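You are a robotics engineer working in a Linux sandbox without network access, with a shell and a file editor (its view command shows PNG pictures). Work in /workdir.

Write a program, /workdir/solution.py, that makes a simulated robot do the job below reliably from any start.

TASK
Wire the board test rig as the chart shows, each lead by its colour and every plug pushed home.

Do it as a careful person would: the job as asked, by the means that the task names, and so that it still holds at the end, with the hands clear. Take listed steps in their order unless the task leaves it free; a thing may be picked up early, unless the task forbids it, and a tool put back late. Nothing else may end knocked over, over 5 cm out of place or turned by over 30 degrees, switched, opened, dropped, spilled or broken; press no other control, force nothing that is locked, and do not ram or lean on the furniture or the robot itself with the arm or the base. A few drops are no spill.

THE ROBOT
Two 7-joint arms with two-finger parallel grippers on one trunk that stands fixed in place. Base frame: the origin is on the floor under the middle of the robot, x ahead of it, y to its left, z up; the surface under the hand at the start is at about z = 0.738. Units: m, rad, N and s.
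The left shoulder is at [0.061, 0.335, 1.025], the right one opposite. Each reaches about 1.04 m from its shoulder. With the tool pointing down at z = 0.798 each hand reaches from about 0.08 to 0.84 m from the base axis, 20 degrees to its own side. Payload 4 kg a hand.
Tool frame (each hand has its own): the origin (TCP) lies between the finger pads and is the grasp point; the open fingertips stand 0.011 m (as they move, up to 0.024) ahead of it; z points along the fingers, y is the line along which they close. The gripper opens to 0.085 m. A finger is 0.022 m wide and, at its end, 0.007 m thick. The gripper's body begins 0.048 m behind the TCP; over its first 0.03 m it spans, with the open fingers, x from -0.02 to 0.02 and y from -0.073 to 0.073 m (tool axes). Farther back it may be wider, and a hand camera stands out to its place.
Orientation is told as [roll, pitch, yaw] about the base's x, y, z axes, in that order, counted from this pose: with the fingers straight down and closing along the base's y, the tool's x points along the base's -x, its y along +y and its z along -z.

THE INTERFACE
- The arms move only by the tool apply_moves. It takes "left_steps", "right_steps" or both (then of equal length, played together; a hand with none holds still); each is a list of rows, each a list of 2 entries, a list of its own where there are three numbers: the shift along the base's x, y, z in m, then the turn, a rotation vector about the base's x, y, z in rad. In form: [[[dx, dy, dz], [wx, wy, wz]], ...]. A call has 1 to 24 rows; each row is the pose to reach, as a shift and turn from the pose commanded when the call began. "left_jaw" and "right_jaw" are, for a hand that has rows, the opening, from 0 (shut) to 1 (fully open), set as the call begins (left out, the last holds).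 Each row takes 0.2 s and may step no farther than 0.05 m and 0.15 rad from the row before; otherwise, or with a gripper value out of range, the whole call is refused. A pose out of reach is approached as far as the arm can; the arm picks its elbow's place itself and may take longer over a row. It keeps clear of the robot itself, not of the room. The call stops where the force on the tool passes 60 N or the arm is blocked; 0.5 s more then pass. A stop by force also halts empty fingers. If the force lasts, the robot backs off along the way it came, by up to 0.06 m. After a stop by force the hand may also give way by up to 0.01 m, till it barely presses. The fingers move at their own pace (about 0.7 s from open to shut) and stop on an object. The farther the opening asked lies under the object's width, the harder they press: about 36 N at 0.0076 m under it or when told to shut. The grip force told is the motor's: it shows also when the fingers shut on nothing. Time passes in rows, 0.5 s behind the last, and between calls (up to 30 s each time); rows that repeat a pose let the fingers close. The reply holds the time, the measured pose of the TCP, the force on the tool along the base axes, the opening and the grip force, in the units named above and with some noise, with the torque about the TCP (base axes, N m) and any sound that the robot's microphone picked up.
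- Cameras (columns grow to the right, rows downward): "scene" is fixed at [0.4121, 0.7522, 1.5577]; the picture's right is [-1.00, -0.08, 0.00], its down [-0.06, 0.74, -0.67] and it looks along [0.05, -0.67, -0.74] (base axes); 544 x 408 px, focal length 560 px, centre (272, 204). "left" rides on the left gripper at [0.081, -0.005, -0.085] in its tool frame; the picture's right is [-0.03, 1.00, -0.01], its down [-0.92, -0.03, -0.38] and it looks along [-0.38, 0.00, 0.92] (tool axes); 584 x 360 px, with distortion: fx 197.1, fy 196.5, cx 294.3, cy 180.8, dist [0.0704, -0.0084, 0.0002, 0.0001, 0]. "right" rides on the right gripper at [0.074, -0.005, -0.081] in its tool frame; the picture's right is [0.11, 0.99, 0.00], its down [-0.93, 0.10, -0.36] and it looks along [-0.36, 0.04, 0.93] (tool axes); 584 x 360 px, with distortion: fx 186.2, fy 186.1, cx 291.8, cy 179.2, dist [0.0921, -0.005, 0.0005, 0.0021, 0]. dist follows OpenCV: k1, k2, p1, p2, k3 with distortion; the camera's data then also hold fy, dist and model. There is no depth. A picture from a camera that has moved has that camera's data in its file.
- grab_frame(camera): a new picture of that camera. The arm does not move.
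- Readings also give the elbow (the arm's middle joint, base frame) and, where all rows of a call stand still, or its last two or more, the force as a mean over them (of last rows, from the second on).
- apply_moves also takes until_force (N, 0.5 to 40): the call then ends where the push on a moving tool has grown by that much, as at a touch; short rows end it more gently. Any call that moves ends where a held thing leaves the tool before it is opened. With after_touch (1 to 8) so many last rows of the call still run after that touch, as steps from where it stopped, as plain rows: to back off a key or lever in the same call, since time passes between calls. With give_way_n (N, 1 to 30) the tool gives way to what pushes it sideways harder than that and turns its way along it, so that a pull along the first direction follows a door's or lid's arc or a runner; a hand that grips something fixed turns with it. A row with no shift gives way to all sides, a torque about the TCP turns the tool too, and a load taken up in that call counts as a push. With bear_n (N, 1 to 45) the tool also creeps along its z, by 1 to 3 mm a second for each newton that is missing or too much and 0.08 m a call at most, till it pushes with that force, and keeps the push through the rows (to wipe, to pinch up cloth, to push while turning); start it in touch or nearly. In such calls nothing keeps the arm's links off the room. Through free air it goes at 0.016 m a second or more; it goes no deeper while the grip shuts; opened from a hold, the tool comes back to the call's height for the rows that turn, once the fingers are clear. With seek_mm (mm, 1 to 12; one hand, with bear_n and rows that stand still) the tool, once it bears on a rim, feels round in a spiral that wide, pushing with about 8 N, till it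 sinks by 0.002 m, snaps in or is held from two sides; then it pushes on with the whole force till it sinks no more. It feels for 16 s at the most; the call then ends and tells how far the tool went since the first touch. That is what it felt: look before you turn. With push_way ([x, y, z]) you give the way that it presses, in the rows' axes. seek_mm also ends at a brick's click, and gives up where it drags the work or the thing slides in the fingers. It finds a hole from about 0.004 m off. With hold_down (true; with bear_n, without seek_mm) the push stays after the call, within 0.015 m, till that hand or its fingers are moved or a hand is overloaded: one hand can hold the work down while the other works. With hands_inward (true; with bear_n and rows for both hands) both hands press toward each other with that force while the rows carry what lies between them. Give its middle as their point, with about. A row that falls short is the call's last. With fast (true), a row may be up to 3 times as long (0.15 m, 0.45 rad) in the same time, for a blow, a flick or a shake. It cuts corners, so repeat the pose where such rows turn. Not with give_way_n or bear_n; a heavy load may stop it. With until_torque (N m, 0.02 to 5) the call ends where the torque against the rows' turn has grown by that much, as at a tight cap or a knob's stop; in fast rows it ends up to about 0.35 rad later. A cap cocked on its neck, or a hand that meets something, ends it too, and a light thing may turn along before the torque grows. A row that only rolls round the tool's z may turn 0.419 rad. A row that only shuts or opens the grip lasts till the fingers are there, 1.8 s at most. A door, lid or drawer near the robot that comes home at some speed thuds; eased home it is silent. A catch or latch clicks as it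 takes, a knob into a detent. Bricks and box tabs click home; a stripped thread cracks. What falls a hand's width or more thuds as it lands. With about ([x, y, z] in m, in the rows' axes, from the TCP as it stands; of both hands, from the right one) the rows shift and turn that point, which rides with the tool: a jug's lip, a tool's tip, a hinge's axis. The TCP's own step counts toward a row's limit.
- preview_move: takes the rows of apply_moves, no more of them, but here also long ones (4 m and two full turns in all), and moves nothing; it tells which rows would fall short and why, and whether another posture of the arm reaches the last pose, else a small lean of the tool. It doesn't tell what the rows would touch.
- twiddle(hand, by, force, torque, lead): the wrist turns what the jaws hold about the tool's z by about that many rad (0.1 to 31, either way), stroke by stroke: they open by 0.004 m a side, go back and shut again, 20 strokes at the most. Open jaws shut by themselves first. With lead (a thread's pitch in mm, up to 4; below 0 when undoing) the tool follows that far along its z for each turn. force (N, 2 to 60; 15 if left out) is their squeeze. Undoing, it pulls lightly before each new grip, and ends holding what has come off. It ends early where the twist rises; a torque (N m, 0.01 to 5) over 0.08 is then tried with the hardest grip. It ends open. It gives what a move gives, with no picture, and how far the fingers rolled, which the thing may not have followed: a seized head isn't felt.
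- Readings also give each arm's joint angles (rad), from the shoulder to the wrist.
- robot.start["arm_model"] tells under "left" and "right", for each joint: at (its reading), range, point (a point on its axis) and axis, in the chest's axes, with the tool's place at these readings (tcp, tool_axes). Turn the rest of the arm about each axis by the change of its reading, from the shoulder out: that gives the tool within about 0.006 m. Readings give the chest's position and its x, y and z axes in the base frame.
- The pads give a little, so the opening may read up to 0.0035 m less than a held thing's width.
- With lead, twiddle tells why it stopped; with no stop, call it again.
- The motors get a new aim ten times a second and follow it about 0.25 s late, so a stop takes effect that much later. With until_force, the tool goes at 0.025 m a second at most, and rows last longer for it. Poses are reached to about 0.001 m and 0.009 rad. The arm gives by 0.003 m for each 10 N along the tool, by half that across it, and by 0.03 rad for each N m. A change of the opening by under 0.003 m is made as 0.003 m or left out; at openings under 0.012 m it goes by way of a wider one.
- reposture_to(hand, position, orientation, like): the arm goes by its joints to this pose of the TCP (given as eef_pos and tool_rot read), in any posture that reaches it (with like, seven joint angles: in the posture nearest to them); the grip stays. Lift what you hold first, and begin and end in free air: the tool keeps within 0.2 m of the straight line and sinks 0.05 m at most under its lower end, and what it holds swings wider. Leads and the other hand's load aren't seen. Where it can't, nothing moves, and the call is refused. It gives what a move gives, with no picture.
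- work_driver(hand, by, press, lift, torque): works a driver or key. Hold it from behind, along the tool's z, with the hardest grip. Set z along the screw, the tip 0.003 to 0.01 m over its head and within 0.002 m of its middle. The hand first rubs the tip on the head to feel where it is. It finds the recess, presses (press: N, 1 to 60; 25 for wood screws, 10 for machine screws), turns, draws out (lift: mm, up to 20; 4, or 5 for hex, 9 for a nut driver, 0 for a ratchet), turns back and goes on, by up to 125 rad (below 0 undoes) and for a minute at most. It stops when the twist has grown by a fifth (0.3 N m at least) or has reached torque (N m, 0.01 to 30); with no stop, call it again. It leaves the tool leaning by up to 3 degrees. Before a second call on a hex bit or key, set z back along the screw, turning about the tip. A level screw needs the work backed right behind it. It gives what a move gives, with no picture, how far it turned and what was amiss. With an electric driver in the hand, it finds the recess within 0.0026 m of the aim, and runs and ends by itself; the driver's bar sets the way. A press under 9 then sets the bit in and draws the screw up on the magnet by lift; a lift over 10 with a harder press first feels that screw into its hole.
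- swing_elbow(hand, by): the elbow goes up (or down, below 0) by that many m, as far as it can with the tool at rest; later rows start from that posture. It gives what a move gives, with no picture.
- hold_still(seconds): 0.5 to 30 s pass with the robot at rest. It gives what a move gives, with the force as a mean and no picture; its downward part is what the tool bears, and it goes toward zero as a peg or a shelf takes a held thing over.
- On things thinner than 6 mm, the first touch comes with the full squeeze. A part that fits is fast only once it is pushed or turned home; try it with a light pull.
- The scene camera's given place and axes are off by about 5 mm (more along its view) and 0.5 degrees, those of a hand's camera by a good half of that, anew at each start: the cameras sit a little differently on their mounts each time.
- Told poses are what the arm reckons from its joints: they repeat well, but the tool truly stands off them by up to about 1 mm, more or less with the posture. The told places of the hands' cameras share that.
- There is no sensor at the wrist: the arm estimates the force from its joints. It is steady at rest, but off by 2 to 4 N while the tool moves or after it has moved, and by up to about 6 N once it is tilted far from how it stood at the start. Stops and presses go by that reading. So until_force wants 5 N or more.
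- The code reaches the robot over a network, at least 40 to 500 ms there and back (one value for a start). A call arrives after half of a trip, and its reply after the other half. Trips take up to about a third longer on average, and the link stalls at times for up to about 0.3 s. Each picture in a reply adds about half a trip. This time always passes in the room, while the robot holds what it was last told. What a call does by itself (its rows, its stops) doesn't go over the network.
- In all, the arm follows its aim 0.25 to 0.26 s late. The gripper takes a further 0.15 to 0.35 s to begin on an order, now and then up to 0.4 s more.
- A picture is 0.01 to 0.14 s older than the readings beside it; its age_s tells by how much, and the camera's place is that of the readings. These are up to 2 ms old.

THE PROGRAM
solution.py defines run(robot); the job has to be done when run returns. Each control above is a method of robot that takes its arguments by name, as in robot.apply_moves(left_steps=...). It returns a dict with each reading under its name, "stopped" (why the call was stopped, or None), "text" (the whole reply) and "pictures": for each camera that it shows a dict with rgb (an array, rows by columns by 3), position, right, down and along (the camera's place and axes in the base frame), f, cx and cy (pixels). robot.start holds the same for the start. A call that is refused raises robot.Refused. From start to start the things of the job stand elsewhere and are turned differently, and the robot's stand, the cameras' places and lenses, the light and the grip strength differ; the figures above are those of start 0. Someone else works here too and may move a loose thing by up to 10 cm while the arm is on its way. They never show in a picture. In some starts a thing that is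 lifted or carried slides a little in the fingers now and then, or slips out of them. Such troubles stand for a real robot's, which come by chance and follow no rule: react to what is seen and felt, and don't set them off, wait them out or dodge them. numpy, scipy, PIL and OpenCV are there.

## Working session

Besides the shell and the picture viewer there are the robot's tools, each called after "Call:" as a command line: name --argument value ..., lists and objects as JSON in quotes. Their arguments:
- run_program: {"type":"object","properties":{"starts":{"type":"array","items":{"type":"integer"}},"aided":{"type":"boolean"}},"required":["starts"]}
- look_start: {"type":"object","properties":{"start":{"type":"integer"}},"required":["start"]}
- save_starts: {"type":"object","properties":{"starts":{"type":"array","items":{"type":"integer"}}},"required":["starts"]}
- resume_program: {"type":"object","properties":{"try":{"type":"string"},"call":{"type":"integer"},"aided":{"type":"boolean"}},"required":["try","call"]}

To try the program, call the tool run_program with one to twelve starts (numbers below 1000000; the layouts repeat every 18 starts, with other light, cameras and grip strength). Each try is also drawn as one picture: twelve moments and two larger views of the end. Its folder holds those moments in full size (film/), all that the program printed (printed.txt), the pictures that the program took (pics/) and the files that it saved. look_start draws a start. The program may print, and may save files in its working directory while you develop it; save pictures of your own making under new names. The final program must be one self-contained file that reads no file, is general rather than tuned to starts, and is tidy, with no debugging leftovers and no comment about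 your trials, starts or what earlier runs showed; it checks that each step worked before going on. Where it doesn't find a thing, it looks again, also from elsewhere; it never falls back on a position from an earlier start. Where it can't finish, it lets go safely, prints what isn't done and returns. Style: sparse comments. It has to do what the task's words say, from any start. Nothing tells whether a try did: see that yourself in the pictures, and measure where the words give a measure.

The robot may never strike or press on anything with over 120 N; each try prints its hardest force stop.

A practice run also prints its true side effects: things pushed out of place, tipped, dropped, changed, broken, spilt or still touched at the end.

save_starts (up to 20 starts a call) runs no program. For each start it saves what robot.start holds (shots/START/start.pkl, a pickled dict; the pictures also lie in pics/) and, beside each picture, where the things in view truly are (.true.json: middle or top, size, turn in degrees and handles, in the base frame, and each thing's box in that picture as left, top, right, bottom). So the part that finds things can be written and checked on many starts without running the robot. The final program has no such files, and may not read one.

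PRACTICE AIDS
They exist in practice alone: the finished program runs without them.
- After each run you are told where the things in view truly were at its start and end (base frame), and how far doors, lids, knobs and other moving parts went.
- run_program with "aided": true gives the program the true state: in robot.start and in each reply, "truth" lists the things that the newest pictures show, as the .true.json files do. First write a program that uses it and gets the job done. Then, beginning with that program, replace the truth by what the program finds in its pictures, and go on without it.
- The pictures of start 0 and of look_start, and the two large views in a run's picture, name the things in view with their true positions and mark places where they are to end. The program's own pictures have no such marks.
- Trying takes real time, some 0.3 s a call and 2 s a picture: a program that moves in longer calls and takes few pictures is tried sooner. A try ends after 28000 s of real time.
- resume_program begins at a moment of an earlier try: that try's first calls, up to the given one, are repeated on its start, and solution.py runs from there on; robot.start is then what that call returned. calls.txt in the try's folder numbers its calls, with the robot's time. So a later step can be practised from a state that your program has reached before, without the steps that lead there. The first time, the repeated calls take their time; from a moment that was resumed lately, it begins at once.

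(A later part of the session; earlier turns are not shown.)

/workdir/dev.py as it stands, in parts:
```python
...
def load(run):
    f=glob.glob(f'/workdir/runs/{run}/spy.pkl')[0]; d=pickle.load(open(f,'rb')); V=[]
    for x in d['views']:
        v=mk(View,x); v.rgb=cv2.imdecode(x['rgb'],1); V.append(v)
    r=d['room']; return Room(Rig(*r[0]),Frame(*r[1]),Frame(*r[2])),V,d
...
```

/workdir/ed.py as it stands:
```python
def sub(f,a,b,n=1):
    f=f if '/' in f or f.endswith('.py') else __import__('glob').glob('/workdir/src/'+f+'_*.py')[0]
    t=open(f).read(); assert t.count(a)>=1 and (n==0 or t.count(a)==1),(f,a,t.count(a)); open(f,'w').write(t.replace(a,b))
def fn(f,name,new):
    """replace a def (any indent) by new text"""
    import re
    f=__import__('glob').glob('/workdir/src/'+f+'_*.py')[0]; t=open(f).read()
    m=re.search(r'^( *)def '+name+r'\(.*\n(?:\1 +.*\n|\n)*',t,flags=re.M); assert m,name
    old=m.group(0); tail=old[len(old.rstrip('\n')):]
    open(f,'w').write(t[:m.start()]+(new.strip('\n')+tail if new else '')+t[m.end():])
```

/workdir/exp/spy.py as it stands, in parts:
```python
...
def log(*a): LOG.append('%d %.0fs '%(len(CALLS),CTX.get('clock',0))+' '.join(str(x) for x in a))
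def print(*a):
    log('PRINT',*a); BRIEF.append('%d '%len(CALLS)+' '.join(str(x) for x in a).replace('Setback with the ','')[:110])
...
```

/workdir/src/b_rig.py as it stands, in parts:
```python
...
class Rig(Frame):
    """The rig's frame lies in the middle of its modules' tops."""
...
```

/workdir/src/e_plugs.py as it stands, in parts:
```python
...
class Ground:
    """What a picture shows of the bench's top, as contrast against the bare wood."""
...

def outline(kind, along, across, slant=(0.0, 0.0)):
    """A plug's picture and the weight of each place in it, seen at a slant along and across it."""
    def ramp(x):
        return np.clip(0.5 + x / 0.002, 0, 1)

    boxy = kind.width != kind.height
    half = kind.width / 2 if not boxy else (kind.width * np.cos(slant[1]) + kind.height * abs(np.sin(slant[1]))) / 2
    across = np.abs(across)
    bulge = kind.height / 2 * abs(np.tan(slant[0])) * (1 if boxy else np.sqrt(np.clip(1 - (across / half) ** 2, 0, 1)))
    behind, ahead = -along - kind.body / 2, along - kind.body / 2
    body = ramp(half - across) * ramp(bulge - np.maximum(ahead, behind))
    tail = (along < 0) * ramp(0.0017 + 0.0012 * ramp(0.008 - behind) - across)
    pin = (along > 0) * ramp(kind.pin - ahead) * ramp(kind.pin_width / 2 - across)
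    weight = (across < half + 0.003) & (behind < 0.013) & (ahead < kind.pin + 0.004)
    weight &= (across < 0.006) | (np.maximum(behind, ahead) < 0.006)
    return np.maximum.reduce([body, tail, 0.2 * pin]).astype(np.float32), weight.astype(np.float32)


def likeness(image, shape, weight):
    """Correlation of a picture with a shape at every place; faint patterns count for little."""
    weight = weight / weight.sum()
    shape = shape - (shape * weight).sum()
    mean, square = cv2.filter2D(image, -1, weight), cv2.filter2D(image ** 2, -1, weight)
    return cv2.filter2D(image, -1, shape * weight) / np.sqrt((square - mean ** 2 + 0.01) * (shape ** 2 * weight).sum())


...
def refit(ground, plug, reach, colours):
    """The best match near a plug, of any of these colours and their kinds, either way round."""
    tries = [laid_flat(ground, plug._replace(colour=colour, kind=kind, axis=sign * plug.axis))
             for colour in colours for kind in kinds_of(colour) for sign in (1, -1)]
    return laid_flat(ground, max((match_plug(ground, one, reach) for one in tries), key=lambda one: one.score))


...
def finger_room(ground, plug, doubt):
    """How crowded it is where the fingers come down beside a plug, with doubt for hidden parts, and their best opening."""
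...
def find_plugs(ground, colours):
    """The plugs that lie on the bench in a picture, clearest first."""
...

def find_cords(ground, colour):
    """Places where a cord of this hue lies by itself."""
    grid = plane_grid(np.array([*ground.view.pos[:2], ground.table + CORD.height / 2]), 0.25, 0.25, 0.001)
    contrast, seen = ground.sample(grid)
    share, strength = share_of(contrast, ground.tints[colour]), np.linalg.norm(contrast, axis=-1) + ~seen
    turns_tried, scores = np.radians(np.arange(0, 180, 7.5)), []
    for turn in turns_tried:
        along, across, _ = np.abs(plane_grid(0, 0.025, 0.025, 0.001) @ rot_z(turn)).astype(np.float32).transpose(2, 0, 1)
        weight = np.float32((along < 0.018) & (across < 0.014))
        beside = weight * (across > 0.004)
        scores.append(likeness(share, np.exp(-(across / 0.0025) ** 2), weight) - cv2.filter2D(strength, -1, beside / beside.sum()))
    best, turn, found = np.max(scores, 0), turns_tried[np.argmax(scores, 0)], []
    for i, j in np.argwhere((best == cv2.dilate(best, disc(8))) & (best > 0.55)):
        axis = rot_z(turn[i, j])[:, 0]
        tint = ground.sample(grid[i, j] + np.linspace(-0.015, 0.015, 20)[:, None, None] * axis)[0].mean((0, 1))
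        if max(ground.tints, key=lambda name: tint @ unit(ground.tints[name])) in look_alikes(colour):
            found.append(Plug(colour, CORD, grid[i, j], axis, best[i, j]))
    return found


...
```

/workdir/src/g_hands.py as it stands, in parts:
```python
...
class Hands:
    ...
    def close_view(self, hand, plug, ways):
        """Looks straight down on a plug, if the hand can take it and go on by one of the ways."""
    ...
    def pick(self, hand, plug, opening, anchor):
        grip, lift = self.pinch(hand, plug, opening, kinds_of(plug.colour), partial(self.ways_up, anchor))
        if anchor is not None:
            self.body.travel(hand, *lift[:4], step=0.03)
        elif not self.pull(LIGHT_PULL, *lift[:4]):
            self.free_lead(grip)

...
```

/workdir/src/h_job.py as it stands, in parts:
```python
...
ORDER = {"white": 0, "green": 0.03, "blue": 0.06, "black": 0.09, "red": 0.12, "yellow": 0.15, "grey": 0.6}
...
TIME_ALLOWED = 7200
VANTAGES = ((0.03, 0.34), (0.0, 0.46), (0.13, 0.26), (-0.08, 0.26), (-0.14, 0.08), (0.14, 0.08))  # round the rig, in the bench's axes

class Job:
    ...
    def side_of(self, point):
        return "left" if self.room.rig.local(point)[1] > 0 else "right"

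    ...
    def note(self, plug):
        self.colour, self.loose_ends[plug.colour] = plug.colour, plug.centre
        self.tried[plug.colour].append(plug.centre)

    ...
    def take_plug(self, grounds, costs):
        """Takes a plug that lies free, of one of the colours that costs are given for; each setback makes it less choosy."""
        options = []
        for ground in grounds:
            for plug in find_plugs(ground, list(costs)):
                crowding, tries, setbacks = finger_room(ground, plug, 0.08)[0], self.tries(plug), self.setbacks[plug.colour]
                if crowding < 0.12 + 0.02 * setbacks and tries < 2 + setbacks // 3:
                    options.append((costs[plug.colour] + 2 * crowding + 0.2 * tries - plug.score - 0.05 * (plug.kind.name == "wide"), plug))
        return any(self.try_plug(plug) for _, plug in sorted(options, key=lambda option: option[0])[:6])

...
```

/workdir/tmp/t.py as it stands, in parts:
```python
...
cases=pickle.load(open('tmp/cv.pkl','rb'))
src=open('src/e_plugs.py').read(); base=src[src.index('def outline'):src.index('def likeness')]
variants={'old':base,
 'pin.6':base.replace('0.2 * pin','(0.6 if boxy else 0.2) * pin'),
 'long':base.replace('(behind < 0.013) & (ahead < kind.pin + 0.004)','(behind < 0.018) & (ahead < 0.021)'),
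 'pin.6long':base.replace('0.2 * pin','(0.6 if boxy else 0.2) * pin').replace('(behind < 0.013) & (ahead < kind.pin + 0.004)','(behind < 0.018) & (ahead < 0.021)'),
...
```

```bash
cd /workdir && cat ed.py && cat tc.py && cat rp.py && cat mm.sh && cat exp/spy.py
```

```text
def sub(f,a,b,n=1):
    f=f if '/' in f or f.endswith('.py') else __import__('glob').glob('/workdir/src/'+f+'_*.py')[0]
    t=open(f).read(); assert t.count(a)>=1 and (n==0 or t.count(a)==1),(f,a,t.count(a)); open(f,'w').write(t.replace(a,b))
def fn(f,name,new):
    """replace a def (any indent) by new text"""
    import re
    f=__import__('glob').glob('/workdir/src/'+f+'_*.py')[0]; t=open(f).read()
    m=re.search(r'^( *)def '+name+r'\(.*\n(?:\1 +.*\n|\n)*',t,flags=re.M); assert m,name
    old=m.group(0); tail=old[len(old.rstrip('\n')):]
    open(f,'w').write(t[:m.start()]+(new.strip('\n')+tail if new else '')+t[m.end():])
# tc.py run start:n:colour ... : plugs and cords found in the two look_around views before call n
from rp import *
ims=[]
for a in sys.argv[2:]:
    s,n,c=a.split(':'); n=int(n); run=sys.argv[1]+'_start'+s; b,V,d=at(run,n); room=b.room
    vs=[v for v in V if v.n<=n and v.tag=='look_around'][-2:]; room.rig=Rig(*vs[0].rig)
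    room.pale=pale_tint([corrected(v,d['mounts'][v.camera]) for v in V if v.tag=='survey' and v.camera!='scene' and v.rig][4:],Rig(*[v for v in V if v.tag=='look_around'][0].rig))
    v=[v for v in vs if v.camera==('left' if c in('grey','red','yellow') else 'right')][0]; g=Ground(v,room); P=find_plugs(g,[c]); C=find_cords(g,c); H=Hands(b)
    print(a,[(p.centre[:2].round(3),round(p.score,2),round(finger_room(g,p)[0],2)) for p in P],[(p.centre[:2].round(2),round(float(p.score),2),len(H.pick_plans(v.camera,p,None))) for p in C[:4]],len(C))
    ims.append(pic(v,0.9,P+C))
grid(ims,3)
# replay helper: at(run,n) -> Body in the state after call n
from mock import *
import collections
def at(run,n):
    room,V,d=load(run); k=int(run.split('start')[1]); b=Body(None,start(k%18)[0])
    log=open(f'runs/{run}/log.txt').read()
    for name,kw,r,st in d['calls'][:n]:
        if 'clock' in r:
            b.state=r
            for h in HANDS: b.resync(h)
    b.room=room; room.filled=dict([v for v in V if v.n<=n][-1].filled); b.mounts=d['mounts']; return b,V,d
def whys(b,hand,paths,q0=None,rival=None):
    C=collections.Counter()
    for p in paths:
        p=np.array([b.aims[hand],*p] if q0 is None else p); q=(b.joints(hand) if q0 is None else q0)[None]; w=None
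        for k,(a,c) in enumerate(zip(p,p[1:])):
            for aim in np.linspace(a,c,16):
                q,ok=b.arms[hand].settle(q,aim[None,:3],aim_axes(aim[None])); w=why(b,hand,q[0],rival) or (None if ok[0] else 'reach')
                if w: break
            if w: break
        C[k,w]+=1
    return dict(C)
def whyat(b,hand,aim): return dict(collections.Counter(why(b,hand,q) for q in b.arms[hand].inverse(aim[:3],aim_axes(aim))))
(timeout 560 python3 md.py $1 0 1 2 3 4 5 6 7 8 > tmp/m1.txt 2>&1 & timeout 560 python3 md.py $1 9 10 11 12 13 14 15 16 17 > tmp/m2.txt 2>&1; wait); cat tmp/m1.txt tmp/m2.txt | sed 's/array//g; s/Setback with the//; s/  */ /g' | grep -v "^ *$" | awk "!s[\$0]++" | cut -c1-250 | head -24
import pickle,time,traceback,sys
np.set_printoptions(precision=4,suppress=True,linewidth=200)
LOG=[]; VIEWS=[]; CALLS=[]; STACK=[]; CTX={}; BRIEF=[]
_print=print
def log(*a): LOG.append('%d %.0fs '%(len(CALLS),CTX.get('clock',0))+' '.join(str(x) for x in a))
def print(*a):
    log('PRINT',*a); BRIEF.append('%d '%len(CALLS)+' '.join(str(x) for x in a).replace('Setback with the ','')[:110])
class Spy:
    def __init__(s,robot): s.r=robot; s.Refused=robot.Refused; s.start=robot.start
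    def __getattr__(s,name):
        def f(**kw):
            if CTX.get('clock',0)>TIME_LIMIT: raise SystemError('time')
            r=getattr(s.r,name)(**kw); CALLS.append((name,kw,{k:v for k,v in r.items() if k not in('pictures','text')},STACK[-1:]))
            if 'clock' in r:
                CTX['clock']=r['clock']; h='left' if 'left_steps' in kw or kw.get('hand')=='left' else 'right'
                F=np.array(r[h+'_wrist_force'])
                extra=[l[:150] for l in r['text'].split('\n') if not l.startswith(('left_','right_','left joints','right joints','chest','clock','hardest','stops so'))]
                if extra or np.linalg.norm(F)>7 or kw.get(h+'_jaw')==0 or 'bear_n' in kw: log(' ',STACK[-1:],h,np.array(r[h+'_eef_pos']),'F',F,'w',r[h+'_width'],{k:v for k,v in kw.items() if k in('seek_mm','bear_n')} or '',*extra)
            elif 'heard' in r['text']: log('  frame:',r['text'])
            return r
        return f
def brief(a):
    if isinstance(a,Plug): return '%s/%s%.0f %s hd%.0f s%.2f'%(a.colour,a.kind.name,a.kind.width*1000,a.centre.round(4),np.degrees(heading(a.axis)),a.score)
    if isinstance(a,np.ndarray) and a.size<7: return a.round(4)
    if isinstance(a,float): return round(a,4)
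    return a if isinstance(a,(str,bool)) else ''
def traced(owner,name):
    f=getattr(owner,name)
    def g(s,*a,**k):
        log(' '*len(STACK)+name,*map(brief,a)); STACK.append(name); CTX[owner.__name__]=s
        try: return f(s,*a,**k)
        finally:
            if name in SNAP: STACK.append('after_'+name); CTX['Body'].look('scene'); STACK.pop()
            STACK.pop()
    setattr(owner,name,g)
SNAP=('finish_lead','begin_lead','lay_aside','free_lead'); TIME_LIMIT=2800
for o,names in ((Job,'begin_lead finish_lead take_plug fetch_near move_aside lay_aside clear_hands clear_rig check_rig look_around'),(Hands,'pick drag lift_off close_view lay_out hand_over insert push_home put_down unplug regrip step_rig free_lead pull leave_plug')):
    for n in names.split():
        if hasattr(o,n): traced(o,n)
_look=Body.look
def look(s,camera):
    CTX['Body']=s; v=_look(s,camera); d=dict(v.__dict__); d['rgb']=cv2.imencode('.png',v.rgb)[1]
    hold=CTX['Hands'].hold if 'Hands' in CTX else None
    j=CTX.get('Job'); VIEWS.append(dict(d,place=j and j.loose_ends.get(j.colour),n=len(CALLS),camera=camera,tag=(STACK or ['survey'])[-1],hold=hold and (hold.hand,tuple(hold.kind),*hold[2:]),poses={h:s.pose(h) for h in HANDS},colour=getattr(CTX.get('Job'),'colour',None),filled=dict(s.room.filled) if s.room else {},rig=s.room and (*s.room.rig.centre,s.room.rig.yaw))); return v
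Body.look=look
_grip=Body.grip
def grip(s,hand,opening):
    if STACK[-1:]==['hand_over'] and opening==0: STACK.append('hov_at'); s.look(hand); STACK.pop()
    _grip(s,hand,opening)
Body.grip=grip
_fr=Room.follow_rig
def fr(s,view,*a):
    old=s.rig; r=_fr(s,view,*a)
    log('  rig',r and ((r.centre-old.centre)[:2]*1000).round(1),r and round(np.degrees(r.yaw-old.yaw),1),'MOVED'*(s.rig is not old),{n:round(float(s.rig_top.bareness(view,r or old,n)),2) for n in SOCKETS} if STACK[-1]=='check_rig' else '')
    return r
Room.follow_rig=fr
_run=run
def run(robot):
    t=time.time()
    try: _run(Spy(robot))
    except Exception: log(traceback.format_exc()); BRIEF.append(traceback.format_exc().strip().split("\n")[-1])
    room=CTX['Body'].room
    pickle.dump(dict(views=VIEWS,calls=CALLS,mounts=CTX['Body'].mounts,pale=room.pale,room=[(*f.centre,f.yaw) for f in (room.rig,room.bench,room.chart)]),open('spy.pkl','wb'))
    open('log.txt','w').write('\n'.join(LOG)+'\n')
    _print('\n'.join(BRIEF[-1:]),'\n%d setbacks, %.0f s sim, %.0f s real'%(len(BRIEF),CTX['clock'],time.time()-t))
```

```bash
cd /workdir && cat src/f_survey.py src/a_geom.py
```

```text
from e_plugs import *

CAMERAS = ("scene", *HANDS)
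SIDES = {"left": 1, "right": -1}
GIVING_YAW = {"left": 1.5 * np.pi, "right": 0.5 * np.pi}


def park(body, hand, busy, sweep=None):
    """Takes an arm up and away from where the other one is going to reach, and out of its sweep."""
    now, height = body.aims[hand], body.room.rig.top + 0.22
    lane = np.linspace(body.arms[other(hand)].shoulder[:2], busy[:2], 12)

    def crowding(postures):
        centres = spheres(*body.arms[hand].forward(np.array(postures))[::2])
        gaps = np.linalg.norm(centres[..., None, :2] - lane, axis=-1).min(-1) - ARM_RADII
        swept = 0 if sweep is None else np.maximum(0.125 + ARM_RADII - sweep.query(centres)[0], 0).max(1)
        return 12 * np.maximum(0.31 - gaps[:, :16].min(1), 0) + 30 * np.maximum(0.19 - gaps.min(1), 0) + 120 * swept

    if crowding([body.joints(hand)])[0] > 0.25 or now[2] < height - 0.08:
        places = [now[:2]] + [[x, SIDES[hand] * y] for x in (0.2, 0.28, 0.38, 0.5, 0.62) for y in (0.24, 0.32, 0.4, 0.48, 0.56)]
        aims = np.array([[[*place, height, yaw, 0, 0]] for place in places for yaw in (now[3], GIVING_YAW[hand])])
        plans = body.plan(hand, aims, np.zeros(len(aims)))
        extras = crowding([plan.posture for plan in plans]) if plans else []
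        body.start_best([plan._replace(cost=plan.cost + extra) for plan, extra in zip(plans, extras)])


def settle_rig(rig, views):
    """The rig's pose and the cameras' mounts from the rings in (hand, view) pairs, and the views that show them."""
    guesses = [rig] + [guess for score, guess in (spot_rig(view) for _, view in views[2::3]) if score > 0.6]
    rig = max(guesses, key=lambda guess: sum(len(find_rings(view, guess, 0.016)) for _, view in views[1::2]))
    mounts = {hand: np.zeros(6) for hand in HANDS}
    for reach in (0.016, 0.004):
        shots = [(hand, view, find_rings(corrected(view, mounts[hand]), rig, reach)) for hand, view in views]
        shots = [shot for shot in shots if len(shot[2]) >= 4]
        if any(sum(shot[0] == hand for shot in shots) < 2 for hand in HANDS):
            raise Trouble("the rig's sockets don't show")
        rig, mounts, _ = adjust(rig, shots)
    return rig, mounts, [corrected(view, mounts[hand]) for hand, view, _ in shots]


def sight_rig(body):
    """The rig's rough pose; the hands go up and apart if they hide it."""
    for x, y, z in ((0.4, 0.25, 1.1), (0.3, 0.2, 1.12), (0.5, 0.3, 1.14), (0.5, 0.2, 1.1)):
        score, rig = max((spot_rig(body.look(camera)) for camera in CAMERAS), key=lambda found: found[0])
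        if score > 0.7:
            return rig
        for hand in sorted(HANDS, key=lambda hand: SIDES[hand] * body.aims[hand][1]):
            body.travel(hand, [x, SIDES[hand] * y, z, body.aims[hand][3], 0, 0])
    raise Trouble("the rig isn't in sight")


def measure_room(body, rig):
    """Measures rig and bench, and calibrates the hands' cameras on the rig."""
    body.mounts = {hand: np.zeros(6) for hand in HANDS}
    wall = min(-0.48, body.state["right_elbow"][1] - 0.12, body.aims["right"][1] - 0.13)
    room = body.room = Room(rig, Frame(0, wall, rig.table, 0), Frame(*rig.centre[:2] + [0.13, 0], rig.table, 0))
    views, around = [], [(hand, body.look(hand)) for hand in HANDS]
    for hand in sorted(HANDS, key=lambda hand: abs(body.aims[hand][1] - rig.centre[1])):
        park(body, other(hand), rig.centre)
        around.append((other(hand), body.look(other(hand))))
        for distance, yaws, pitches in ((0.25, [0, 20, 40], [-25, -10]), (0.22, [85, 60, 110], [15, 0, -15]),
                                        (0.2, [175, 150, 200], [25, 35]), (0.32, [175, 150, 200], [35, 45])):
            try:
                views.append((hand, body.look_at(hand, rig.centre, distance, yaws, pitches)))
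            except Trouble as trouble:
                print("Skipping a view of the rig: %s." % trouble)
    room.rig, body.mounts, clear = settle_rig(rig, views)
    room.pale, room.rig_top = pale_tint(clear, room.rig), RigTop(clear, room.rig)
    room.bench = find_bench([corrected(view, body.mounts[hand]) for hand, view in around + views], room.rig)


def consult_chart(body):
    room, views = body.room, []
    hand = min(HANDS, key=lambda hand: abs(body.aims[hand][1] - room.rig.centre[1]))
    for offset, distance in (((0.15, -0.05, -0.03), 0.27), ((0.18, -0.08, 0.03), 0.3), ((0.1, 0, -0.03), 0.3),
                             ((0.2, 0.02, 0.06), 0.3), ((0.08, -0.12, -0.03), 0.25)):
        views.append(body.look_at(hand, room.rig.centre + room.bench.axes @ offset, distance, [180, 160, 200], [60, 50]))
        chart = find_chart(views, room.rig, room.bench)
        wiring = read_chart(views, chart)
        if wiring:
            room.chart = chart
            return wiring
    raise Trouble("the chart can't be read")


def survey(body):
    """Gets to know the room; tells the two sockets of each lead."""
    for _ in range(3):
        try:
            measure_room(body, sight_rig(body))
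            return consult_chart(body)
        except Trouble as trouble:
            print("Looking again, as %s." % trouble)
    return None
from collections import defaultdict, namedtuple
from contextlib import contextmanager
from functools import partial
from itertools import product

import cv2
import numpy as np
from scipy import ndimage
from scipy.optimize import least_squares, linear_sum_assignment, minimize
from scipy.spatial import cKDTree
from scipy.spatial.transform import Rotation

DOWN = np.diag([-1.0, 1.0, -1.0])
UP = np.array([0.0, 0.0, 1.0])
HANDS = ("left", "right")


class Trouble(Exception):
    """A step did not work."""


def unit(v):
    v = np.asarray(v, float)
    return v / max(np.linalg.norm(v), 1e-12)


def rot(vec):
    return cv2.Rodrigues(np.asarray(vec, float))[0]


def rot_z(angle):
    return rot([0, 0, angle])


def rot_y(angle):
    return rot([0, angle, 0])


def rotvec(matrix):
    return Rotation.from_matrix(matrix).as_rotvec()


def wrap(angle):
    return (angle + np.pi) % (2 * np.pi) - np.pi


class Frame:
    """An upright frame: its origin and its turn about the vertical."""

    def __init__(self, x, y, z, yaw):
        self.centre, self.yaw, self.axes = np.array([x, y, z]), yaw, rot_z(yaw)

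    def world(self, local):
        return np.asarray(local, float) @ self.axes.T + self.centre

    def local(self, points):
        return (np.asarray(points, float) - self.centre) @ self.axes


class View:
    """A picture with its camera's pose and lens."""

    def __init__(self, data):
        self.rgb = np.ascontiguousarray(data["rgb"])
        self.pos = np.array(data["position"], float)
        u, _, vt = np.linalg.svd(np.column_stack([data["right"], data["down"], data["along"]]))
        self.axes = u @ vt
        self.f = np.array([data["f"], data.get("fy", data["f"])], float)
        self.c = np.array([data["cx"], data["cy"]], float)
        self.dist = np.array(data.get("dist", np.zeros(5)), float)
        self.tool, self.width = None, None

    def project(self, points):
        q = (np.asarray(points, float) - self.pos) @ self.axes
        z = np.maximum(q[..., 2], 1e-4)
        x, y = q[..., 0] / z, q[..., 1] / z
        r2 = np.minimum(x * x + y * y, 3.2)
        k1, k2, p1, p2, k3 = self.dist
        gain = 1 + r2 * (k1 + r2 * (k2 + r2 * k3))
        u = x * gain + 2 * p1 * x * y + p2 * (r2 + 2 * x * x)
        v = y * gain + p1 * (r2 + 2 * y * y) + 2 * p2 * x * y
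        return np.stack([u, v], -1) * self.f + self.c

    def rays(self, pixels):
        pixels = np.asarray(pixels, float)
        matrix = np.array([[self.f[0], 0, self.c[0]], [0, self.f[1], self.c[1]], [0, 0, 1]])
        flat = cv2.undistortPointsIter(pixels.reshape(-1, 1, 2), matrix, self.dist, None, None,
                                       (cv2.TERM_CRITERIA_COUNT, 20, 0))[:, 0]
        rays = np.column_stack([flat, np.ones(len(flat))]) @ self.axes.T
        rays /= np.linalg.norm(rays, axis=1, keepdims=True)
        return rays.reshape(pixels.shape[:-1] + (3,))

    def all_rays(self):
        h, w = self.rgb.shape[:2]
        coarse = np.stack(np.meshgrid(*[(np.arange(n // 4) + 0.5) * n / (n // 4) - 0.5 for n in (w, h)]), -1)
        return cv2.resize(self.rays(coarse), (w, h))

    def past_fingers(self, rays):
        """Which rays the camera's own gripper lets by."""
        if self.tool is None:
            return np.ones(rays.shape[:-1], bool)
        eye, rays = (self.pos - self.tool[0]) @ self.tool[1], rays @ self.tool[1]
        front, back = [eye + rays * ((x - eye[0]) / np.minimum(rays[..., :1], -1e-6)) for x in (0.012, -0.012)]
        end = 0.027 - 1.75 * self.width ** 2
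        inside = np.abs(back[..., 1]) < np.minimum(self.width / 2 - 0.003, 0.065 + front[..., 2])
        outside = np.abs(front[..., 1]) > self.width / 2 + 0.014 + 0.55 * (end - front[..., 2])
        return (front[..., 2] > end) | (inside | outside) & (front[..., 2] > -0.04)

    def on_plane(self, rays, z):
        return self.pos + rays * ((z - self.pos[2]) / np.minimum(rays[..., 2:], -1e-6))

    def sample(self, points, image=None):
        """The picture's values at a grid of points in the room, and where it shows them."""
        image = self.rgb if image is None else image
        uv = np.clip(self.project(points), -9, 9999).astype(np.float32)
        h, w = image.shape[:2]
        seen = (uv[..., 0] >= 0) & (uv[..., 0] <= w - 1) & (uv[..., 1] >= 0) & (uv[..., 1] <= h - 1)
        return cv2.remap(image, uv, None, cv2.INTER_LINEAR, borderMode=cv2.BORDER_REPLICATE), seen
```

```bash
cd /workdir && cat > tmp/e.py <<'EOF'
from ed import *
sub('e','0.2 * pin','(0.6 if boxy else 0.2) * pin')
sub('e','(behind < 0.013) & (ahead < kind.pin + 0.004)','(behind < 0.018) & (ahead < 0.021)')
sub('e','''def find_cords(ground, colour):''','''def plug_near(ground, guess):
    """The best match for a plug that was seen from elsewhere."""
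    near = [plug for plug in find_plugs(ground, [guess.colour]) if np.linalg.norm(plug.centre - guess.centre) < 0.015]
    return max([refit(ground, guess, 0.008, [guess.colour]), *near], key=lambda plug: plug.score)


def find_cords(ground, colour):''')
fn('h','try_plug','''
    def try_plug(self, guess):
        """Takes a plug if a close look bears out that it lies free; looks again if it points another way."""
        hand, socket, plug = self.side_of(guess.centre), self.anchor(guess.colour), guess
        anchor = socket and self.room.rig.socket(socket)
        for _ in range(2):
            view, expected = self.hands.close_view(hand, plug, partial(self.hands.ways_up, anchor)), plug.axis
            if not view:
                return False
            plug = plug_near(view, plug)
            if plug.score < 0.6 or plug.axis @ expected > 0.9:
                break
        self.note(guess)
        crowding, opening = finger_room(view, plug, 0.25)
        if plug.score < 0.6 or crowding > 0.055 + 0.025 * self.setbacks[plug.colour]:
            return False
        self.hands.pick(hand, plug, opening, anchor)
        return True
''')
sub('h','crowding < 0.12 + 0.02 * setbacks','crowding < 0.12 + 0.03 * setbacks')
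sub('h',', (-0.14, 0.08), (0.14, 0.08))',', (-0.14, 0.08))')
EOF
PYTHONPATH=$PYTHONPATH:.:src python3 tmp/e.py && cat > tmp/t2.py <<'EOF'
# compare old/new outline on the first overview pair of recent runs: which plugs are found
from rp import *
import glob,e_plugs,sys
new=open('src/e_plugs.py').read(); old=open('old/src_w11/e_plugs.py').read()
cut=lambda s:s[s.index('def outline'):s.index('def likeness')]
for f in sorted(glob.glob(sys.argv[1]+'/log.txt')):
    run=f.split('/')[1]; room,V,d=load(run); room.pale=d['pale']
    vs=[v for v in V if v.tag=='look_around'][:2]; out={}
    for name,s in (('old',old),('new',new)):
        exec(cut(s),e_plugs.__dict__); P=[]
        for v in vs:
            room.rig=Rig(*v.rig); g=Ground(v,room); P+=find_plugs(g,list(ORDER))
        out[name]=P
    diff=[]
    for a,b,t in (('old','new','lost'),('new','old','gained')):
        for p in out[a]:
            if not any(q.colour==p.colour and np.linalg.norm(q.centre-p.centre)<0.006 and q.axis@p.axis>0.8 for q in out[b]): diff.append('%s %s %.2f'%(t,p.colour,p.score))
    print(run,len(out['old']),len(out['new']),'%.3f %.3f'%tuple(np.mean([p.score for p in out[k]]) for k in out),diff,flush=True)
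EOF
(PYTHONPATH=$PYTHONPATH:.:src timeout 560 python3 tmp/t2.py 'runs/043_*' > tmp/o1.txt 2>&1 & PYTHONPATH=$PYTHONPATH:.:src timeout 560 python3 tmp/t2.py 'runs/04[56]_*' > tmp/o2.txt 2>&1; wait); cat tmp/o1.txt tmp/o2.txt | cut -c1-200
```

```text
043_start87 13 13 0.869 0.866 []
043_start88 14 14 0.891 0.886 []
043_start93 12 12 0.839 0.836 []
043_start94 14 14 0.889 0.891 ['lost white 0.85', 'gained white 0.89']
043_start96 14 14 0.859 0.851 []
043_start97 16 16 0.859 0.856 []
043_start98 15 15 0.849 0.833 []
043_start99 15 14 0.873 0.885 ['lost grey 0.64']
045_start100 13 13 0.894 0.887 []
045_start111 12 12 0.867 0.859 []
045_start114 15 15 0.859 0.856 ['lost black 0.69', 'gained black 0.67']
045_start116 14 14 0.878 0.864 []
045_start86 14 14 0.870 0.865 []
045_start89 14 14 0.872 0.867 []
045_start91 12 13 0.886 0.861 ['gained white 0.66']
045_start95 16 15 0.841 0.845 ['lost white 0.65', 'lost white 0.65', 'gained white 0.70']
046_start101 14 14 0.835 0.822 []
046_start102 12 12 0.860 0.855 []
046_start103 14 14 0.885 0.881 []
046_start105 13 13 0.875 0.866 ['lost white 0.76', 'gained white 0.77']
046_start112 15 15 0.881 0.883 []
046_start115 16 16 0.866 0.864 []
046_start90 13 13 0.901 0.895 []
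046_start92 14 14 0.856 0.851 []
```

```bash
cd /workdir && cat src/b_rig.py src/b_room.py src/c_arm.py; cat build.sh
```

```text
from a_geom import *

# The rig in its own frame (mm): x away from the reader of its labels, y to the left.
MODULES = {
    "adapter": ((18, 100, 72, 170), (60, 60, 66)),
    "regulator": ((18, 100, -72, 60), (185, 187, 192)),
    "ammeter": ((18, 100, -170, -84), (190, 165, 55)),
    "flasher": ((-100, -6, 104, 170), (70, 100, 170)),
    "jig": ((-100, -6, -72, 92), (75, 125, 110)),
    "voltmeter": ((-100, -6, -170, -84), (200, 105, 70)),
}
RED, BLACK, GREY, WHITE = (185, 55, 55), (45, 45, 48), (135, 138, 150), (230, 230, 235)
# Socket: place, module, ring colour, ring radius.
SOCKETS = {
    "DC OUT": ((48, 122), "adapter", GREY, 7.1),
    "DC IN": ((42, 38), "regulator", GREY, 7.1),
    "REGULATOR +": ((42, -6), "regulator", RED, 7.1),
    "REGULATOR -": ((42, -50), "regulator", BLACK, 7.1),
    "AMMETER IN": ((42, -107), "ammeter", RED, 7.1),
    "AMMETER OUT": ((42, -149), "ammeter", RED, 7.1),
    "FLASHER USB": ((-60, 138), "flasher", WHITE, 9.4),
    "JIG USB": ((-78, 68), "jig", WHITE, 7.1),
    "BAT -": ((-38, -6), "jig", BLACK, 7.1),
    "BAT +": ((-38, -50), "jig", RED, 7.1),
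    "TEST -": ((-80, -6), "jig", BLACK, 7.1),
    "TEST +": ((-80, -50), "jig", RED, 7.1),
    "VOLTMETER -": ((-80, -107), "voltmeter", BLACK, 7.1),
    "VOLTMETER +": ((-80, -149), "voltmeter", RED, 7.1),
}
SHINY_PATCH = (-42, 53), (16, 33)  # middle and half size of the circuit board on the jig
RIG_HEIGHT = 0.050
NOMINAL_TABLE = 0.738


class Rig(Frame):
    """The rig's frame lies in the middle of its modules' tops."""

    def __init__(self, x, y, z, yaw):
        super().__init__(x, y, z, yaw)
        self.top, self.table = z, z - RIG_HEIGHT

    def socket(self, name):
        return self.world([*np.divide(SOCKETS[name][0], 1000), 0])


def plane_grid(centre, half_x, half_y, step, yaw=0.0):
    u = np.arange(-round(half_x / step), round(half_x / step) + 1) * step
    v = np.arange(-round(half_y / step), round(half_y / step) + 1) * step
    grid = np.stack(np.broadcast_arrays(u[:, None], v[None], 0.0), -1)
    return grid @ rot_z(yaw).T + centre


def log_colour(rgb):
    """Log brightness and two log colour differences."""
    r, g, b = np.moveaxis(np.log(np.asarray(rgb, np.float32) + 12), -1, 0)
    return np.stack([(r + g + b) / 3, r - g, (r + g) / 2 - b], -1)


def spot_rig(view):
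    """Coarse pose of the rig from the colours of its modules, with a score up to 1."""
    step, z = 0.005, NOMINAL_TABLE + RIG_HEIGHT
    want = log_colour([colour for _, colour in MODULES.values()])
    want -= want.mean(0)
    best = (0.0, None)
    for yaw in np.radians(np.arange(-75, 76, 2.0)):
        grid = plane_grid(np.array([0.5, 0, z]), 0.36, 0.5, step, yaw)
        rgb, seen = view.sample(grid)
        image = log_colour(rgb)
        means, spread, inside = [], 0, 1
        for (x0, x1, y0, y1), _ in MODULES.values():
            size = (int((y1 - y0) / 1000 / step) | 1, int((x1 - x0) / 1000 / step) | 1)
            shift = (-round((x0 + x1) / 2000 / step), -round((y0 + y1) / 2000 / step))
            mean = cv2.blur(image, size)
            means.append(np.roll(mean, shift, (0, 1)))
            spread = spread + np.roll((cv2.blur(image ** 2, size) - mean ** 2).sum(-1), shift, (0, 1))
            inside = inside * np.roll(seen, shift, (0, 1))
        means = np.array(means) - np.mean(means, 0)
        energy = ((means ** 2).sum((0, 3)) + spread + 0.02) * (want ** 2).sum()
        score = inside * np.einsum("mijc,mc->ij", means, want) / np.sqrt(energy)
        at = np.unravel_index(score.argmax(), score.shape)
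        if score[at] > best[0]:
            best = (score[at], Rig(*grid[at], yaw))
    return best


def peak(score):
    """Place of a map's highest value, finer than its cells, and that value."""
    i, j = np.unravel_index(score.argmax(), score.shape)
    if not (0 < i < score.shape[0] - 1 and 0 < j < score.shape[1] - 1):
        return np.array([i, j], float), -1.0
    fine = [0.5 * (a - c) / min(a - 2 * b + c, -1e-9) for a, b, c in (score[i - 1:i + 2, j], score[i, j - 1:j + 2])]
    return np.array([i, j]) + fine, score[i, j]


def find_ring(view, rig, name, reach):
    """Where a socket's ring shows in the plane of the tops, and how well it matches."""
    _, module, colour, radius = SOCKETS[name]
    step = 0.0003
    half = round((radius + 3.2) / 1000 / step)
    size = half * step + reach
    grid = plane_grid(rig.socket(name), size, size, step)
    rgb, seen = view.sample(grid)
    if seen.mean() < 0.8:
        return rig.socket(name), -1.0
    image = rgb.astype(np.float32) @ unit(np.subtract(colour, MODULES[module][1])).astype(np.float32)
    off = np.abs(np.hypot(*np.mgrid[-half:half + 1, -half:half + 1]) * step * 1000 - radius)
    ring = np.exp(-0.5 * (off / 1.3) ** 2).astype(np.float32)
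    score = cv2.matchTemplate(image, ring, cv2.TM_CCOEFF_NORMED, mask=(off < 2.8).astype(np.float32))
    at, value = peak(np.nan_to_num(score, nan=0, posinf=0, neginf=0))
    return grid[half, half] + [*(at * step), 0], value


def find_rings(view, rig, reach):
    """Pixels of the sockets that show clearly."""
    found = {}
    for name in SOCKETS:
        point, score = find_ring(view, rig, name, reach)
        if score > 0.6:
            found[name] = view.project(point)
    return found


def corrected(view, mount):
    """The view with its camera shifted and turned on its mount, in the camera's own axes."""
    other = object.__new__(View)
    other.__dict__.update(view.__dict__, pos=view.pos + view.axes @ mount[:3], axes=view.axes @ rot(mount[3:]))
    return other


def adjust(rig, shots):
    """Fits the rig's pose and both cameras' mounts to the rings in (hand, view, rings) shots."""
    def unpack(x):
        return Rig(*x[:4]), dict(zip(HANDS, x[4:16].reshape(2, 6))), x[16:].reshape(-1, 6)

    def residuals(x):
        fit, mounts, play = unpack(x)
        out = [(x[4:16].reshape(2, 6) / [0.004, 0.004, 0.005, 0.006, 0.006, 0.006]).ravel() * 0.3,
               (play / [0.0004, 0.0004, 0.0004, 0.001, 0.001, 0.001]).ravel() * 0.3]
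        for (hand, view, rings), extra in zip(shots, play):
            points = np.array([fit.socket(name) for name in rings])
            out.append((corrected(view, mounts[hand] + extra).project(points) - list(rings.values())).ravel())
        return np.concatenate(out)

    start = np.concatenate([rig.centre, [rig.yaw], np.zeros(12 + 6 * len(shots))])
    return unpack(least_squares(residuals, start, loss="soft_l1", f_scale=0.5, x_scale=0.001).x)


def agreement(image, seen, pattern, known):
    """Correlation of a colour pattern with a picture at every shift, over what both show, and how many cells that is."""
    def slide(a, b):
        return cv2.matchTemplate((a * seen).astype(np.float32), (b * known).astype(np.float32), cv2.TM_CCORR)

    count = np.maximum(slide(1, 1), 1)
    product, own, wanted = 0, slide((image ** 2).sum(-1), 1), slide(1, (pattern ** 2).sum(-1))
    for a, b in zip(cv2.split(image), cv2.split(pattern)):
        sum_a, sum_b = slide(a, 1), slide(1, b)
        product, own, wanted = product + slide(a, b) - sum_a * sum_b / count, own - sum_a ** 2 / count, wanted - sum_b ** 2 / count
    return product / np.sqrt((np.abs(own) + 0.002 * count) * (np.abs(wanted) + 0.002 * count)), count


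class RigTop:
    """A picture of the empty rig from above, to tell later where it stands and which sockets show."""

    def __init__(self, views, rig):
        grid = plane_grid(0, 0.1, 0.17, 0.001)
        x, y, _ = grid.transpose(2, 0, 1) * 1000
        faces = np.any([(x0 < x) & (x < x1) & (y0 < y) & (y < y1) for (x0, x1, y0, y1), _ in MODULES.values()], 0)
        self.image, weights = np.zeros(grid.shape, np.float32), np.zeros(x.shape)
        for view in views:
            image, seen = self.flat(view, rig.world(grid))
            if (seen & faces & (weights > 0)).any():
                image -= np.median((image - self.image)[seen & faces & (weights > 0)], 0)
            weight = seen * faces * ((view.pos[2] - rig.top) / ((rig.world(grid) - view.pos) ** 2).sum(-1)) ** 6
            weights += weight
            self.image += (image - self.image) * (weight / np.maximum(weights, 1e-9))[..., None]
        self.known = weights > 0

    @staticmethod
    def flat(view, points):
        rgb, seen = view.sample(points)
        return log_colour(rgb) - np.float32([4.8, 0, 0]), seen & view.past_fingers(points - view.pos)

    def match(self, view, rig, cell, reach, turns):
        """The best score, and the pose that has it, within so many cells (mm each) and these turns (degrees)."""
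        pattern, best = cv2.blur(self.image, (cell, cell))[::cell, ::cell], (0.0, rig)
        for yaw in rig.yaw + np.radians(turns):
            points = plane_grid(rig.centre, 0.1 + reach * cell / 1000, 0.17 + reach * cell / 1000, cell / 1000, yaw)
            score, count = agreement(*self.flat(view, points), pattern, self.known[::cell, ::cell])
            at, value = peak(score * np.minimum(count * cell ** 2 / 9000, 1))
            if value > best[0]:
                best = value, Rig(*rig.centre + rot_z(yaw) @ [*(at - reach) * cell / 1000, 0], yaw)
        return best

    def locate(self, view, rig):
        """How well the rig shows in a picture, and its pose."""
        near, far = [self.match(view, start, 1, 7, np.arange(-2, 2.1, 0.5))
                     for start in (rig, self.match(view, rig, 5, 30, np.arange(-39, 40, 3))[1])]
        return far if far[0] > near[0] + 0.02 else near

    def bareness(self, view, rig, name):
        """How much a socket looks as it did when empty, up to 1."""
        x, y = np.add(SOCKETS[name][0], (100, 170))
        around = np.s_[x - 9:x + 10, y - 9:y + 10]
        score, count = agreement(*self.flat(view, plane_grid(rig.socket(name), 0.012, 0.012, 0.001, rig.yaw)),
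                                 self.image[around], self.known[around] & (np.hypot(*np.mgrid[-9:10, -9:10]) < 9.5))
        return (score * (count > 250)).max()
from b_rig import *

BENCH_DEPTH, BENCH_WIDTH = 0.79, 1.24
CHART_WIDTH, CHART_HEIGHT, CHART_DEPTH, CHART_LEAN = 0.42, 0.265, 0.195, np.radians(30)
# The chart draws the rig: scale, and the place of the rig's middle, up its face and to the left.
CHART_SCALE, CHART_MIDDLE = np.array([1.107, 1.075]), np.array([0.142, 0.0])
INKS = {"red": (190, 55, 55), "black": (45, 48, 55), "yellow": (210, 190, 55), "green": (55, 145, 85), "blue": (55, 90, 185)}
BANANA_SOCKETS = [name for name, socket in SOCKETS.items() if socket[2] in (RED, BLACK)]
MODULE_BOX = np.array([[-0.1, -0.17, -RIG_HEIGHT], [0.1, 0.17, 0]])
BOARD_BOX = np.array([[-0.11, -0.18, -RIG_HEIGHT], [0.11, 0.18, 0.012 - RIG_HEIGHT]])


def hits_box(frame, box, origin, rays, margin):
    origin, rays = frame.local(origin), rays @ frame.axes + 1e-9
    near, far = (box[0] - margin - origin) / rays, (box[1] + margin - origin) / rays
    return np.minimum(near, far).max(-1).clip(0) < np.maximum(near, far).min(-1)


def past_rig(view, rig, rays):
    return ~hits_box(rig, MODULE_BOX, view.pos, rays, 0.003) & ~hits_box(rig, BOARD_BOX, view.pos, rays, 0.003)


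def wood_colour(view, rig):
    """The log colour of the bench beside the rig, if the picture shows enough of it."""
    rays = view.all_rays()
    x, y, _ = np.abs(rig.local(view.on_plane(rays, rig.table))).transpose(2, 0, 1)
    beside = view.past_fingers(rays) & past_rig(view, rig, rays) & (x < 0.14) & (y > 0.2) & (y < 0.4)
    return log_colour(np.median(view.rgb[beside], 0)) if beside.sum() > 500 else None


def pale_tint(views, rig):
    """The log colour of the regulator's top against the wood."""
    top, tints = plane_grid(rig.world([0.059, -0.006, 0]), 0.035, 0.06, 0.004), []
    for view in views:
        (rgb, seen), wood = view.sample(top), wood_colour(view, rig)
        seen &= view.past_fingers(top - view.pos)
        if seen.mean() > 0.5 and wood is not None:
            tints.append(log_colour(np.percentile(rgb[seen], 70, axis=0)) - wood)
    if not tints:
        raise Trouble("the bench doesn't show beside the rig")
    return np.median(tints, 0)


def find_bench(views, rig):
    """The frame at the bench's near right corner, from the edges of its top."""
    step, best, images = 0.006, (0.0, None), []
    depth, width = round(BENCH_DEPTH / step), round(BENCH_WIDTH / step)
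    for view in views:
        rays, wood = view.all_rays(), wood_colour(view, rig)
        if wood is not None:
            clear = view.past_fingers(rays) & past_rig(view, rig, rays)
            images.append((view, np.where(clear[..., None], log_colour(cv2.blur(view.rgb, (3, 3))) - wood, np.nan)))
    for yaw in np.radians(np.arange(-30, 31, 1.0)):
        grid = plane_grid(rig.world([0, 0, -RIG_HEIGHT]) + 0.125 * rot_z(yaw)[:, 0], 0.54, 0.85, step, yaw)
        edges = np.zeros((2, 2) + grid.shape[:2], np.float32)
        looks = np.ones((2, 1) + grid.shape[:2], np.float32)
        for view, image in images:
            colour, seen = view.sample(grid, image)
            wooden = np.exp(-(colour ** 2) @ np.float32([2, 20, 20]))
            for axis in (0, 1):
                jump = np.sqrt((np.roll(colour, 1, axis) - np.roll(colour, -1, axis)) ** 2 @ np.float32([1, 4, 4]))
                looks[axis] += seen & np.isfinite(jump)
                for end, inward in enumerate((-3, 3)):
                    edges[axis, end] += np.nan_to_num(np.clip(jump - 0.06, 0, 0.2) * seen * np.roll(wooden, inward, axis))
        edges /= looks
        rows, columns = edges[0].cumsum(2), edges[1].cumsum(1)
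        rows, columns = rows[:, :, width:] - rows[:, :, :-width], columns[:, depth:] - columns[:, :-depth]
        score = rows[0, :-depth] + 0.5 * rows[1, depth:] + columns[0, :, :-width] + columns[1, :, width:]
        at = np.unravel_index(score.argmax(), score.shape)
        if score[at] > best[0]:
            best = (score[at], Frame(*grid[at], yaw))
    if best[1] is None:
        raise Trouble("the bench's edges don't show")
    return best[1]


def chart_dots():
    """Where the chart marks the banana sockets, in the frame at the middle of its foot."""
    up, left = (np.array([SOCKETS[name][0] for name in BANANA_SOCKETS]) / 1000 * CHART_SCALE + CHART_MIDDLE).T
    return np.column_stack([up * np.sin(CHART_LEAN), left, up * np.cos(CHART_LEAN)])


def find_chart(views, rig, bench):
    """The chart's frame, from the pattern of its dots."""
    images = []
    for view in views:
        paper = np.log(view.rgb.min(-1) + np.float32(12))
        blobs = cv2.GaussianBlur(paper, (0, 0), 6) - cv2.GaussianBlur(paper, (0, 0), 2)
        images.append(np.clip(blobs, 0, 0.4) * view.past_fingers(view.all_rays()))

    def score(places, yaw):
        points = places.reshape(-1, 1, 3) + chart_dots() @ rot_z(yaw).T
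        return np.sqrt(sum(np.multiply(*view.sample(points, image)) for view, image in zip(views, images))).mean(1)

    places = plane_grid(rig.world([0, 0, -RIG_HEIGHT]) + 0.22 * bench.axes[:, 0], 0.14, 0.25, 0.005, bench.yaw).reshape(-1, 3)
    yaws = bench.yaw + np.radians(np.arange(-30, 31, 2.0))
    scores = np.array([score(places, yaw) for yaw in yaws])
    turn, at = np.unravel_index(scores.argmax(), scores.shape)
    start = np.array([*places[at, :2], yaws[turn]])
    x, y, yaw = minimize(lambda p: -score(np.array([*p[:2], rig.table]), p[2])[0], start, method="Nelder-Mead", options={
        "initial_simplex": start + np.vstack([np.zeros(3), np.diag([0.003, 0.003, 0.02])])}).x
    return Frame(x, y, rig.table, yaw)


def read_chart(views, chart):
    """The two sockets of each lead, or None where the chart can't be made out."""
    dots = chart.world(chart_dots())
    ring = np.array([[np.sin(CHART_LEAN) * np.sin(a), np.cos(a), np.cos(CHART_LEAN) * np.sin(a)]
                     for a in np.linspace(0, 2 * np.pi, 16, endpoint=False)]) @ chart.axes.T
    total, count = 0, 0
    for view in views:
        ink, paper = [view.sample(dots[:, None] + radius * ring) for radius in (0.003, 0.013)]
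        seen = paper[1].all(1) & view.past_fingers(dots[:, None] + 0.013 * ring - view.pos).all(1)
        total += seen[:, None] * (log_colour(ink[0].mean(1)) - log_colour(np.percentile(paper[0], 70, axis=1)))
        count += seen[:, None]
    if not np.all(count):
        return None
    inks = np.repeat(log_colour(list(INKS.values())) - log_colour([195] * 3), 2, 0)
    tints = total / np.maximum(np.linalg.norm(total, axis=1, keepdims=True), 0.4 * count)
    likeness = tints @ inks.T / np.linalg.norm(inks, axis=1)
    order = linear_sum_assignment(-likeness.T)[1]
    if likeness[order, range(len(order))].min() < 0.8:
        return None
    wiring = {colour: [BANANA_SOCKETS[i] for i in pair] for colour, pair in zip(INKS, order.reshape(-1, 2))}
    return {**wiring, "grey": ["DC OUT", "DC IN"], "white": ["FLASHER USB", "JIG USB"]}
from b_room import *


def turns(axis, angles):
    """Rotation matrices about one axis for many angles."""
    k = np.cross(np.eye(3), axis)
    angles = np.asarray(angles)[..., None, None]
    return np.eye(3) + np.sin(angles) * k + (1 - np.cos(angles)) * (k @ k)


class Arm:
    """Kinematics of one arm, for many postures at once."""

    def __init__(self, model, chest):
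        self.limits = np.array(model["range"])
        self.points = np.array(model["point"] + [model["tcp"]]) + chest
        self.hinges = np.array([unit(a) for a in model["axis"]])
        self.tool = np.array(model["tool_axes"]).T
        points, hinges, tool = self.forward(-np.array([model["at"]]))
        self.points, self.hinges, self.tool = points[0], hinges[0], tool[0]
        self.signs = np.sign(self.hinges.sum(1))
        self.shoulder = self.points[1]
        self.upper, self.fore, self.hand = np.diff(self.points[1::2, 2])

    def forward(self, q):
        """The joints' places and the TCP, the joints' axes, and the tool's axes."""
        turn = np.broadcast_to(np.eye(3), (len(q), 3, 3))
        points, hinges = [np.broadcast_to(self.points[0], (len(q), 3))], []
        for j in range(7):
            hinges.append(turn @ self.hinges[j])
            turn = turn @ turns(self.hinges[j], q[:, j])
            points.append(points[-1] + turn @ (self.points[j + 1] - self.points[j]))
        return np.stack(points, 1), np.stack(hinges, 1), turn @ self.tool

    def settle(self, q, pos, axes, rounds=4):
        """The nearest postures that reach the pose, and which of them got there."""
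        for _ in range(rounds):
            points, hinges, tool = self.forward(q)
            twist = 0.5 * np.cross(tool, np.broadcast_to(axes, tool.shape), axis=1).sum(2)
            error = np.concatenate([pos - points[:, 7], 0.3 * twist], 1)
            jac = np.concatenate([np.cross(hinges, points[:, 7:] - points[:, :7]), 0.3 * hinges], 2)
            gram = jac.transpose(0, 2, 1) @ jac + 1e-4 * np.eye(6)
            q = q + np.clip((jac @ np.linalg.solve(gram, error[..., None]))[..., 0], -0.4, 0.4)
        return q, np.linalg.norm(error, axis=1) < 0.003

    def inverse(self, pos, axes):
        """Postures within the joints' ranges that reach the pose, with the elbow all round."""
        span = pos - self.hand * axes[:, 2] - self.shoulder
        d = np.linalg.norm(span)
        along = (d * d + self.upper ** 2 - self.fore ** 2) / (2 * d)
        if not 0.24 < d < self.upper + self.fore - 0.004:
            return np.empty((0, 7))
        side = unit(np.cross(UP, span))
        swing = np.radians(np.arange(-105, 106, 15.0))[:, None]
        elbow = span / d * along + np.sqrt(self.upper ** 2 - along ** 2) * (
            np.cos(swing) * np.cross(span / d, side) + np.sin(swing) * side)
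        elbow, flips = np.tile(elbow, (4, 1)), np.repeat([[1, 1, 1], [1, 1, -1], [-1, 1, 1], [-1, 1, -1]], len(swing), 0)
        turn, angles = np.broadcast_to(np.eye(3), (len(elbow), 3, 3)), []
        for link, flip in zip((elbow, span - elbow, np.broadcast_to(axes[:, 2], elbow.shape)), flips.T):
            x, y, z = np.einsum("nij,ni->jn", turn, link)
            angles += [np.arctan2(y * flip, x * flip), flip * np.arctan2(np.hypot(x, y), z)]
            turn = turn @ turns(UP, angles[-2]) @ turns([0, 1.0, 0], angles[-1])
        rest = turn.transpose(0, 2, 1) @ axes @ self.tool.T
        q = np.column_stack(angles + [np.arctan2(rest[:, 1, 0], rest[:, 0, 0])]) * self.signs
        q, reached = self.settle(q[self.slack(q) > 0], pos, axes, 3)
        return q[reached & (self.slack(q) > 0.02)]

    def slack(self, q):
        return np.minimum(q - self.limits[:, 0], self.limits[:, 1] - q).min(-1)
#!/bin/bash
# build.sh file... : concatenates into solution.py
python3 - "$@" <<'P'
import sys,re
parts=[]
for f in sys.argv[1:]:
    t=open(f).read()
    t=re.sub(r'^from [a-z]_\w+ import \*\n','',t,flags=re.M).strip('\n')
    parts.append(t)
open('/workdir/solution.py','w').write('\n\n\n'.join(parts)+'\n')
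P
python3 -m py_compile /workdir/solution.py
```

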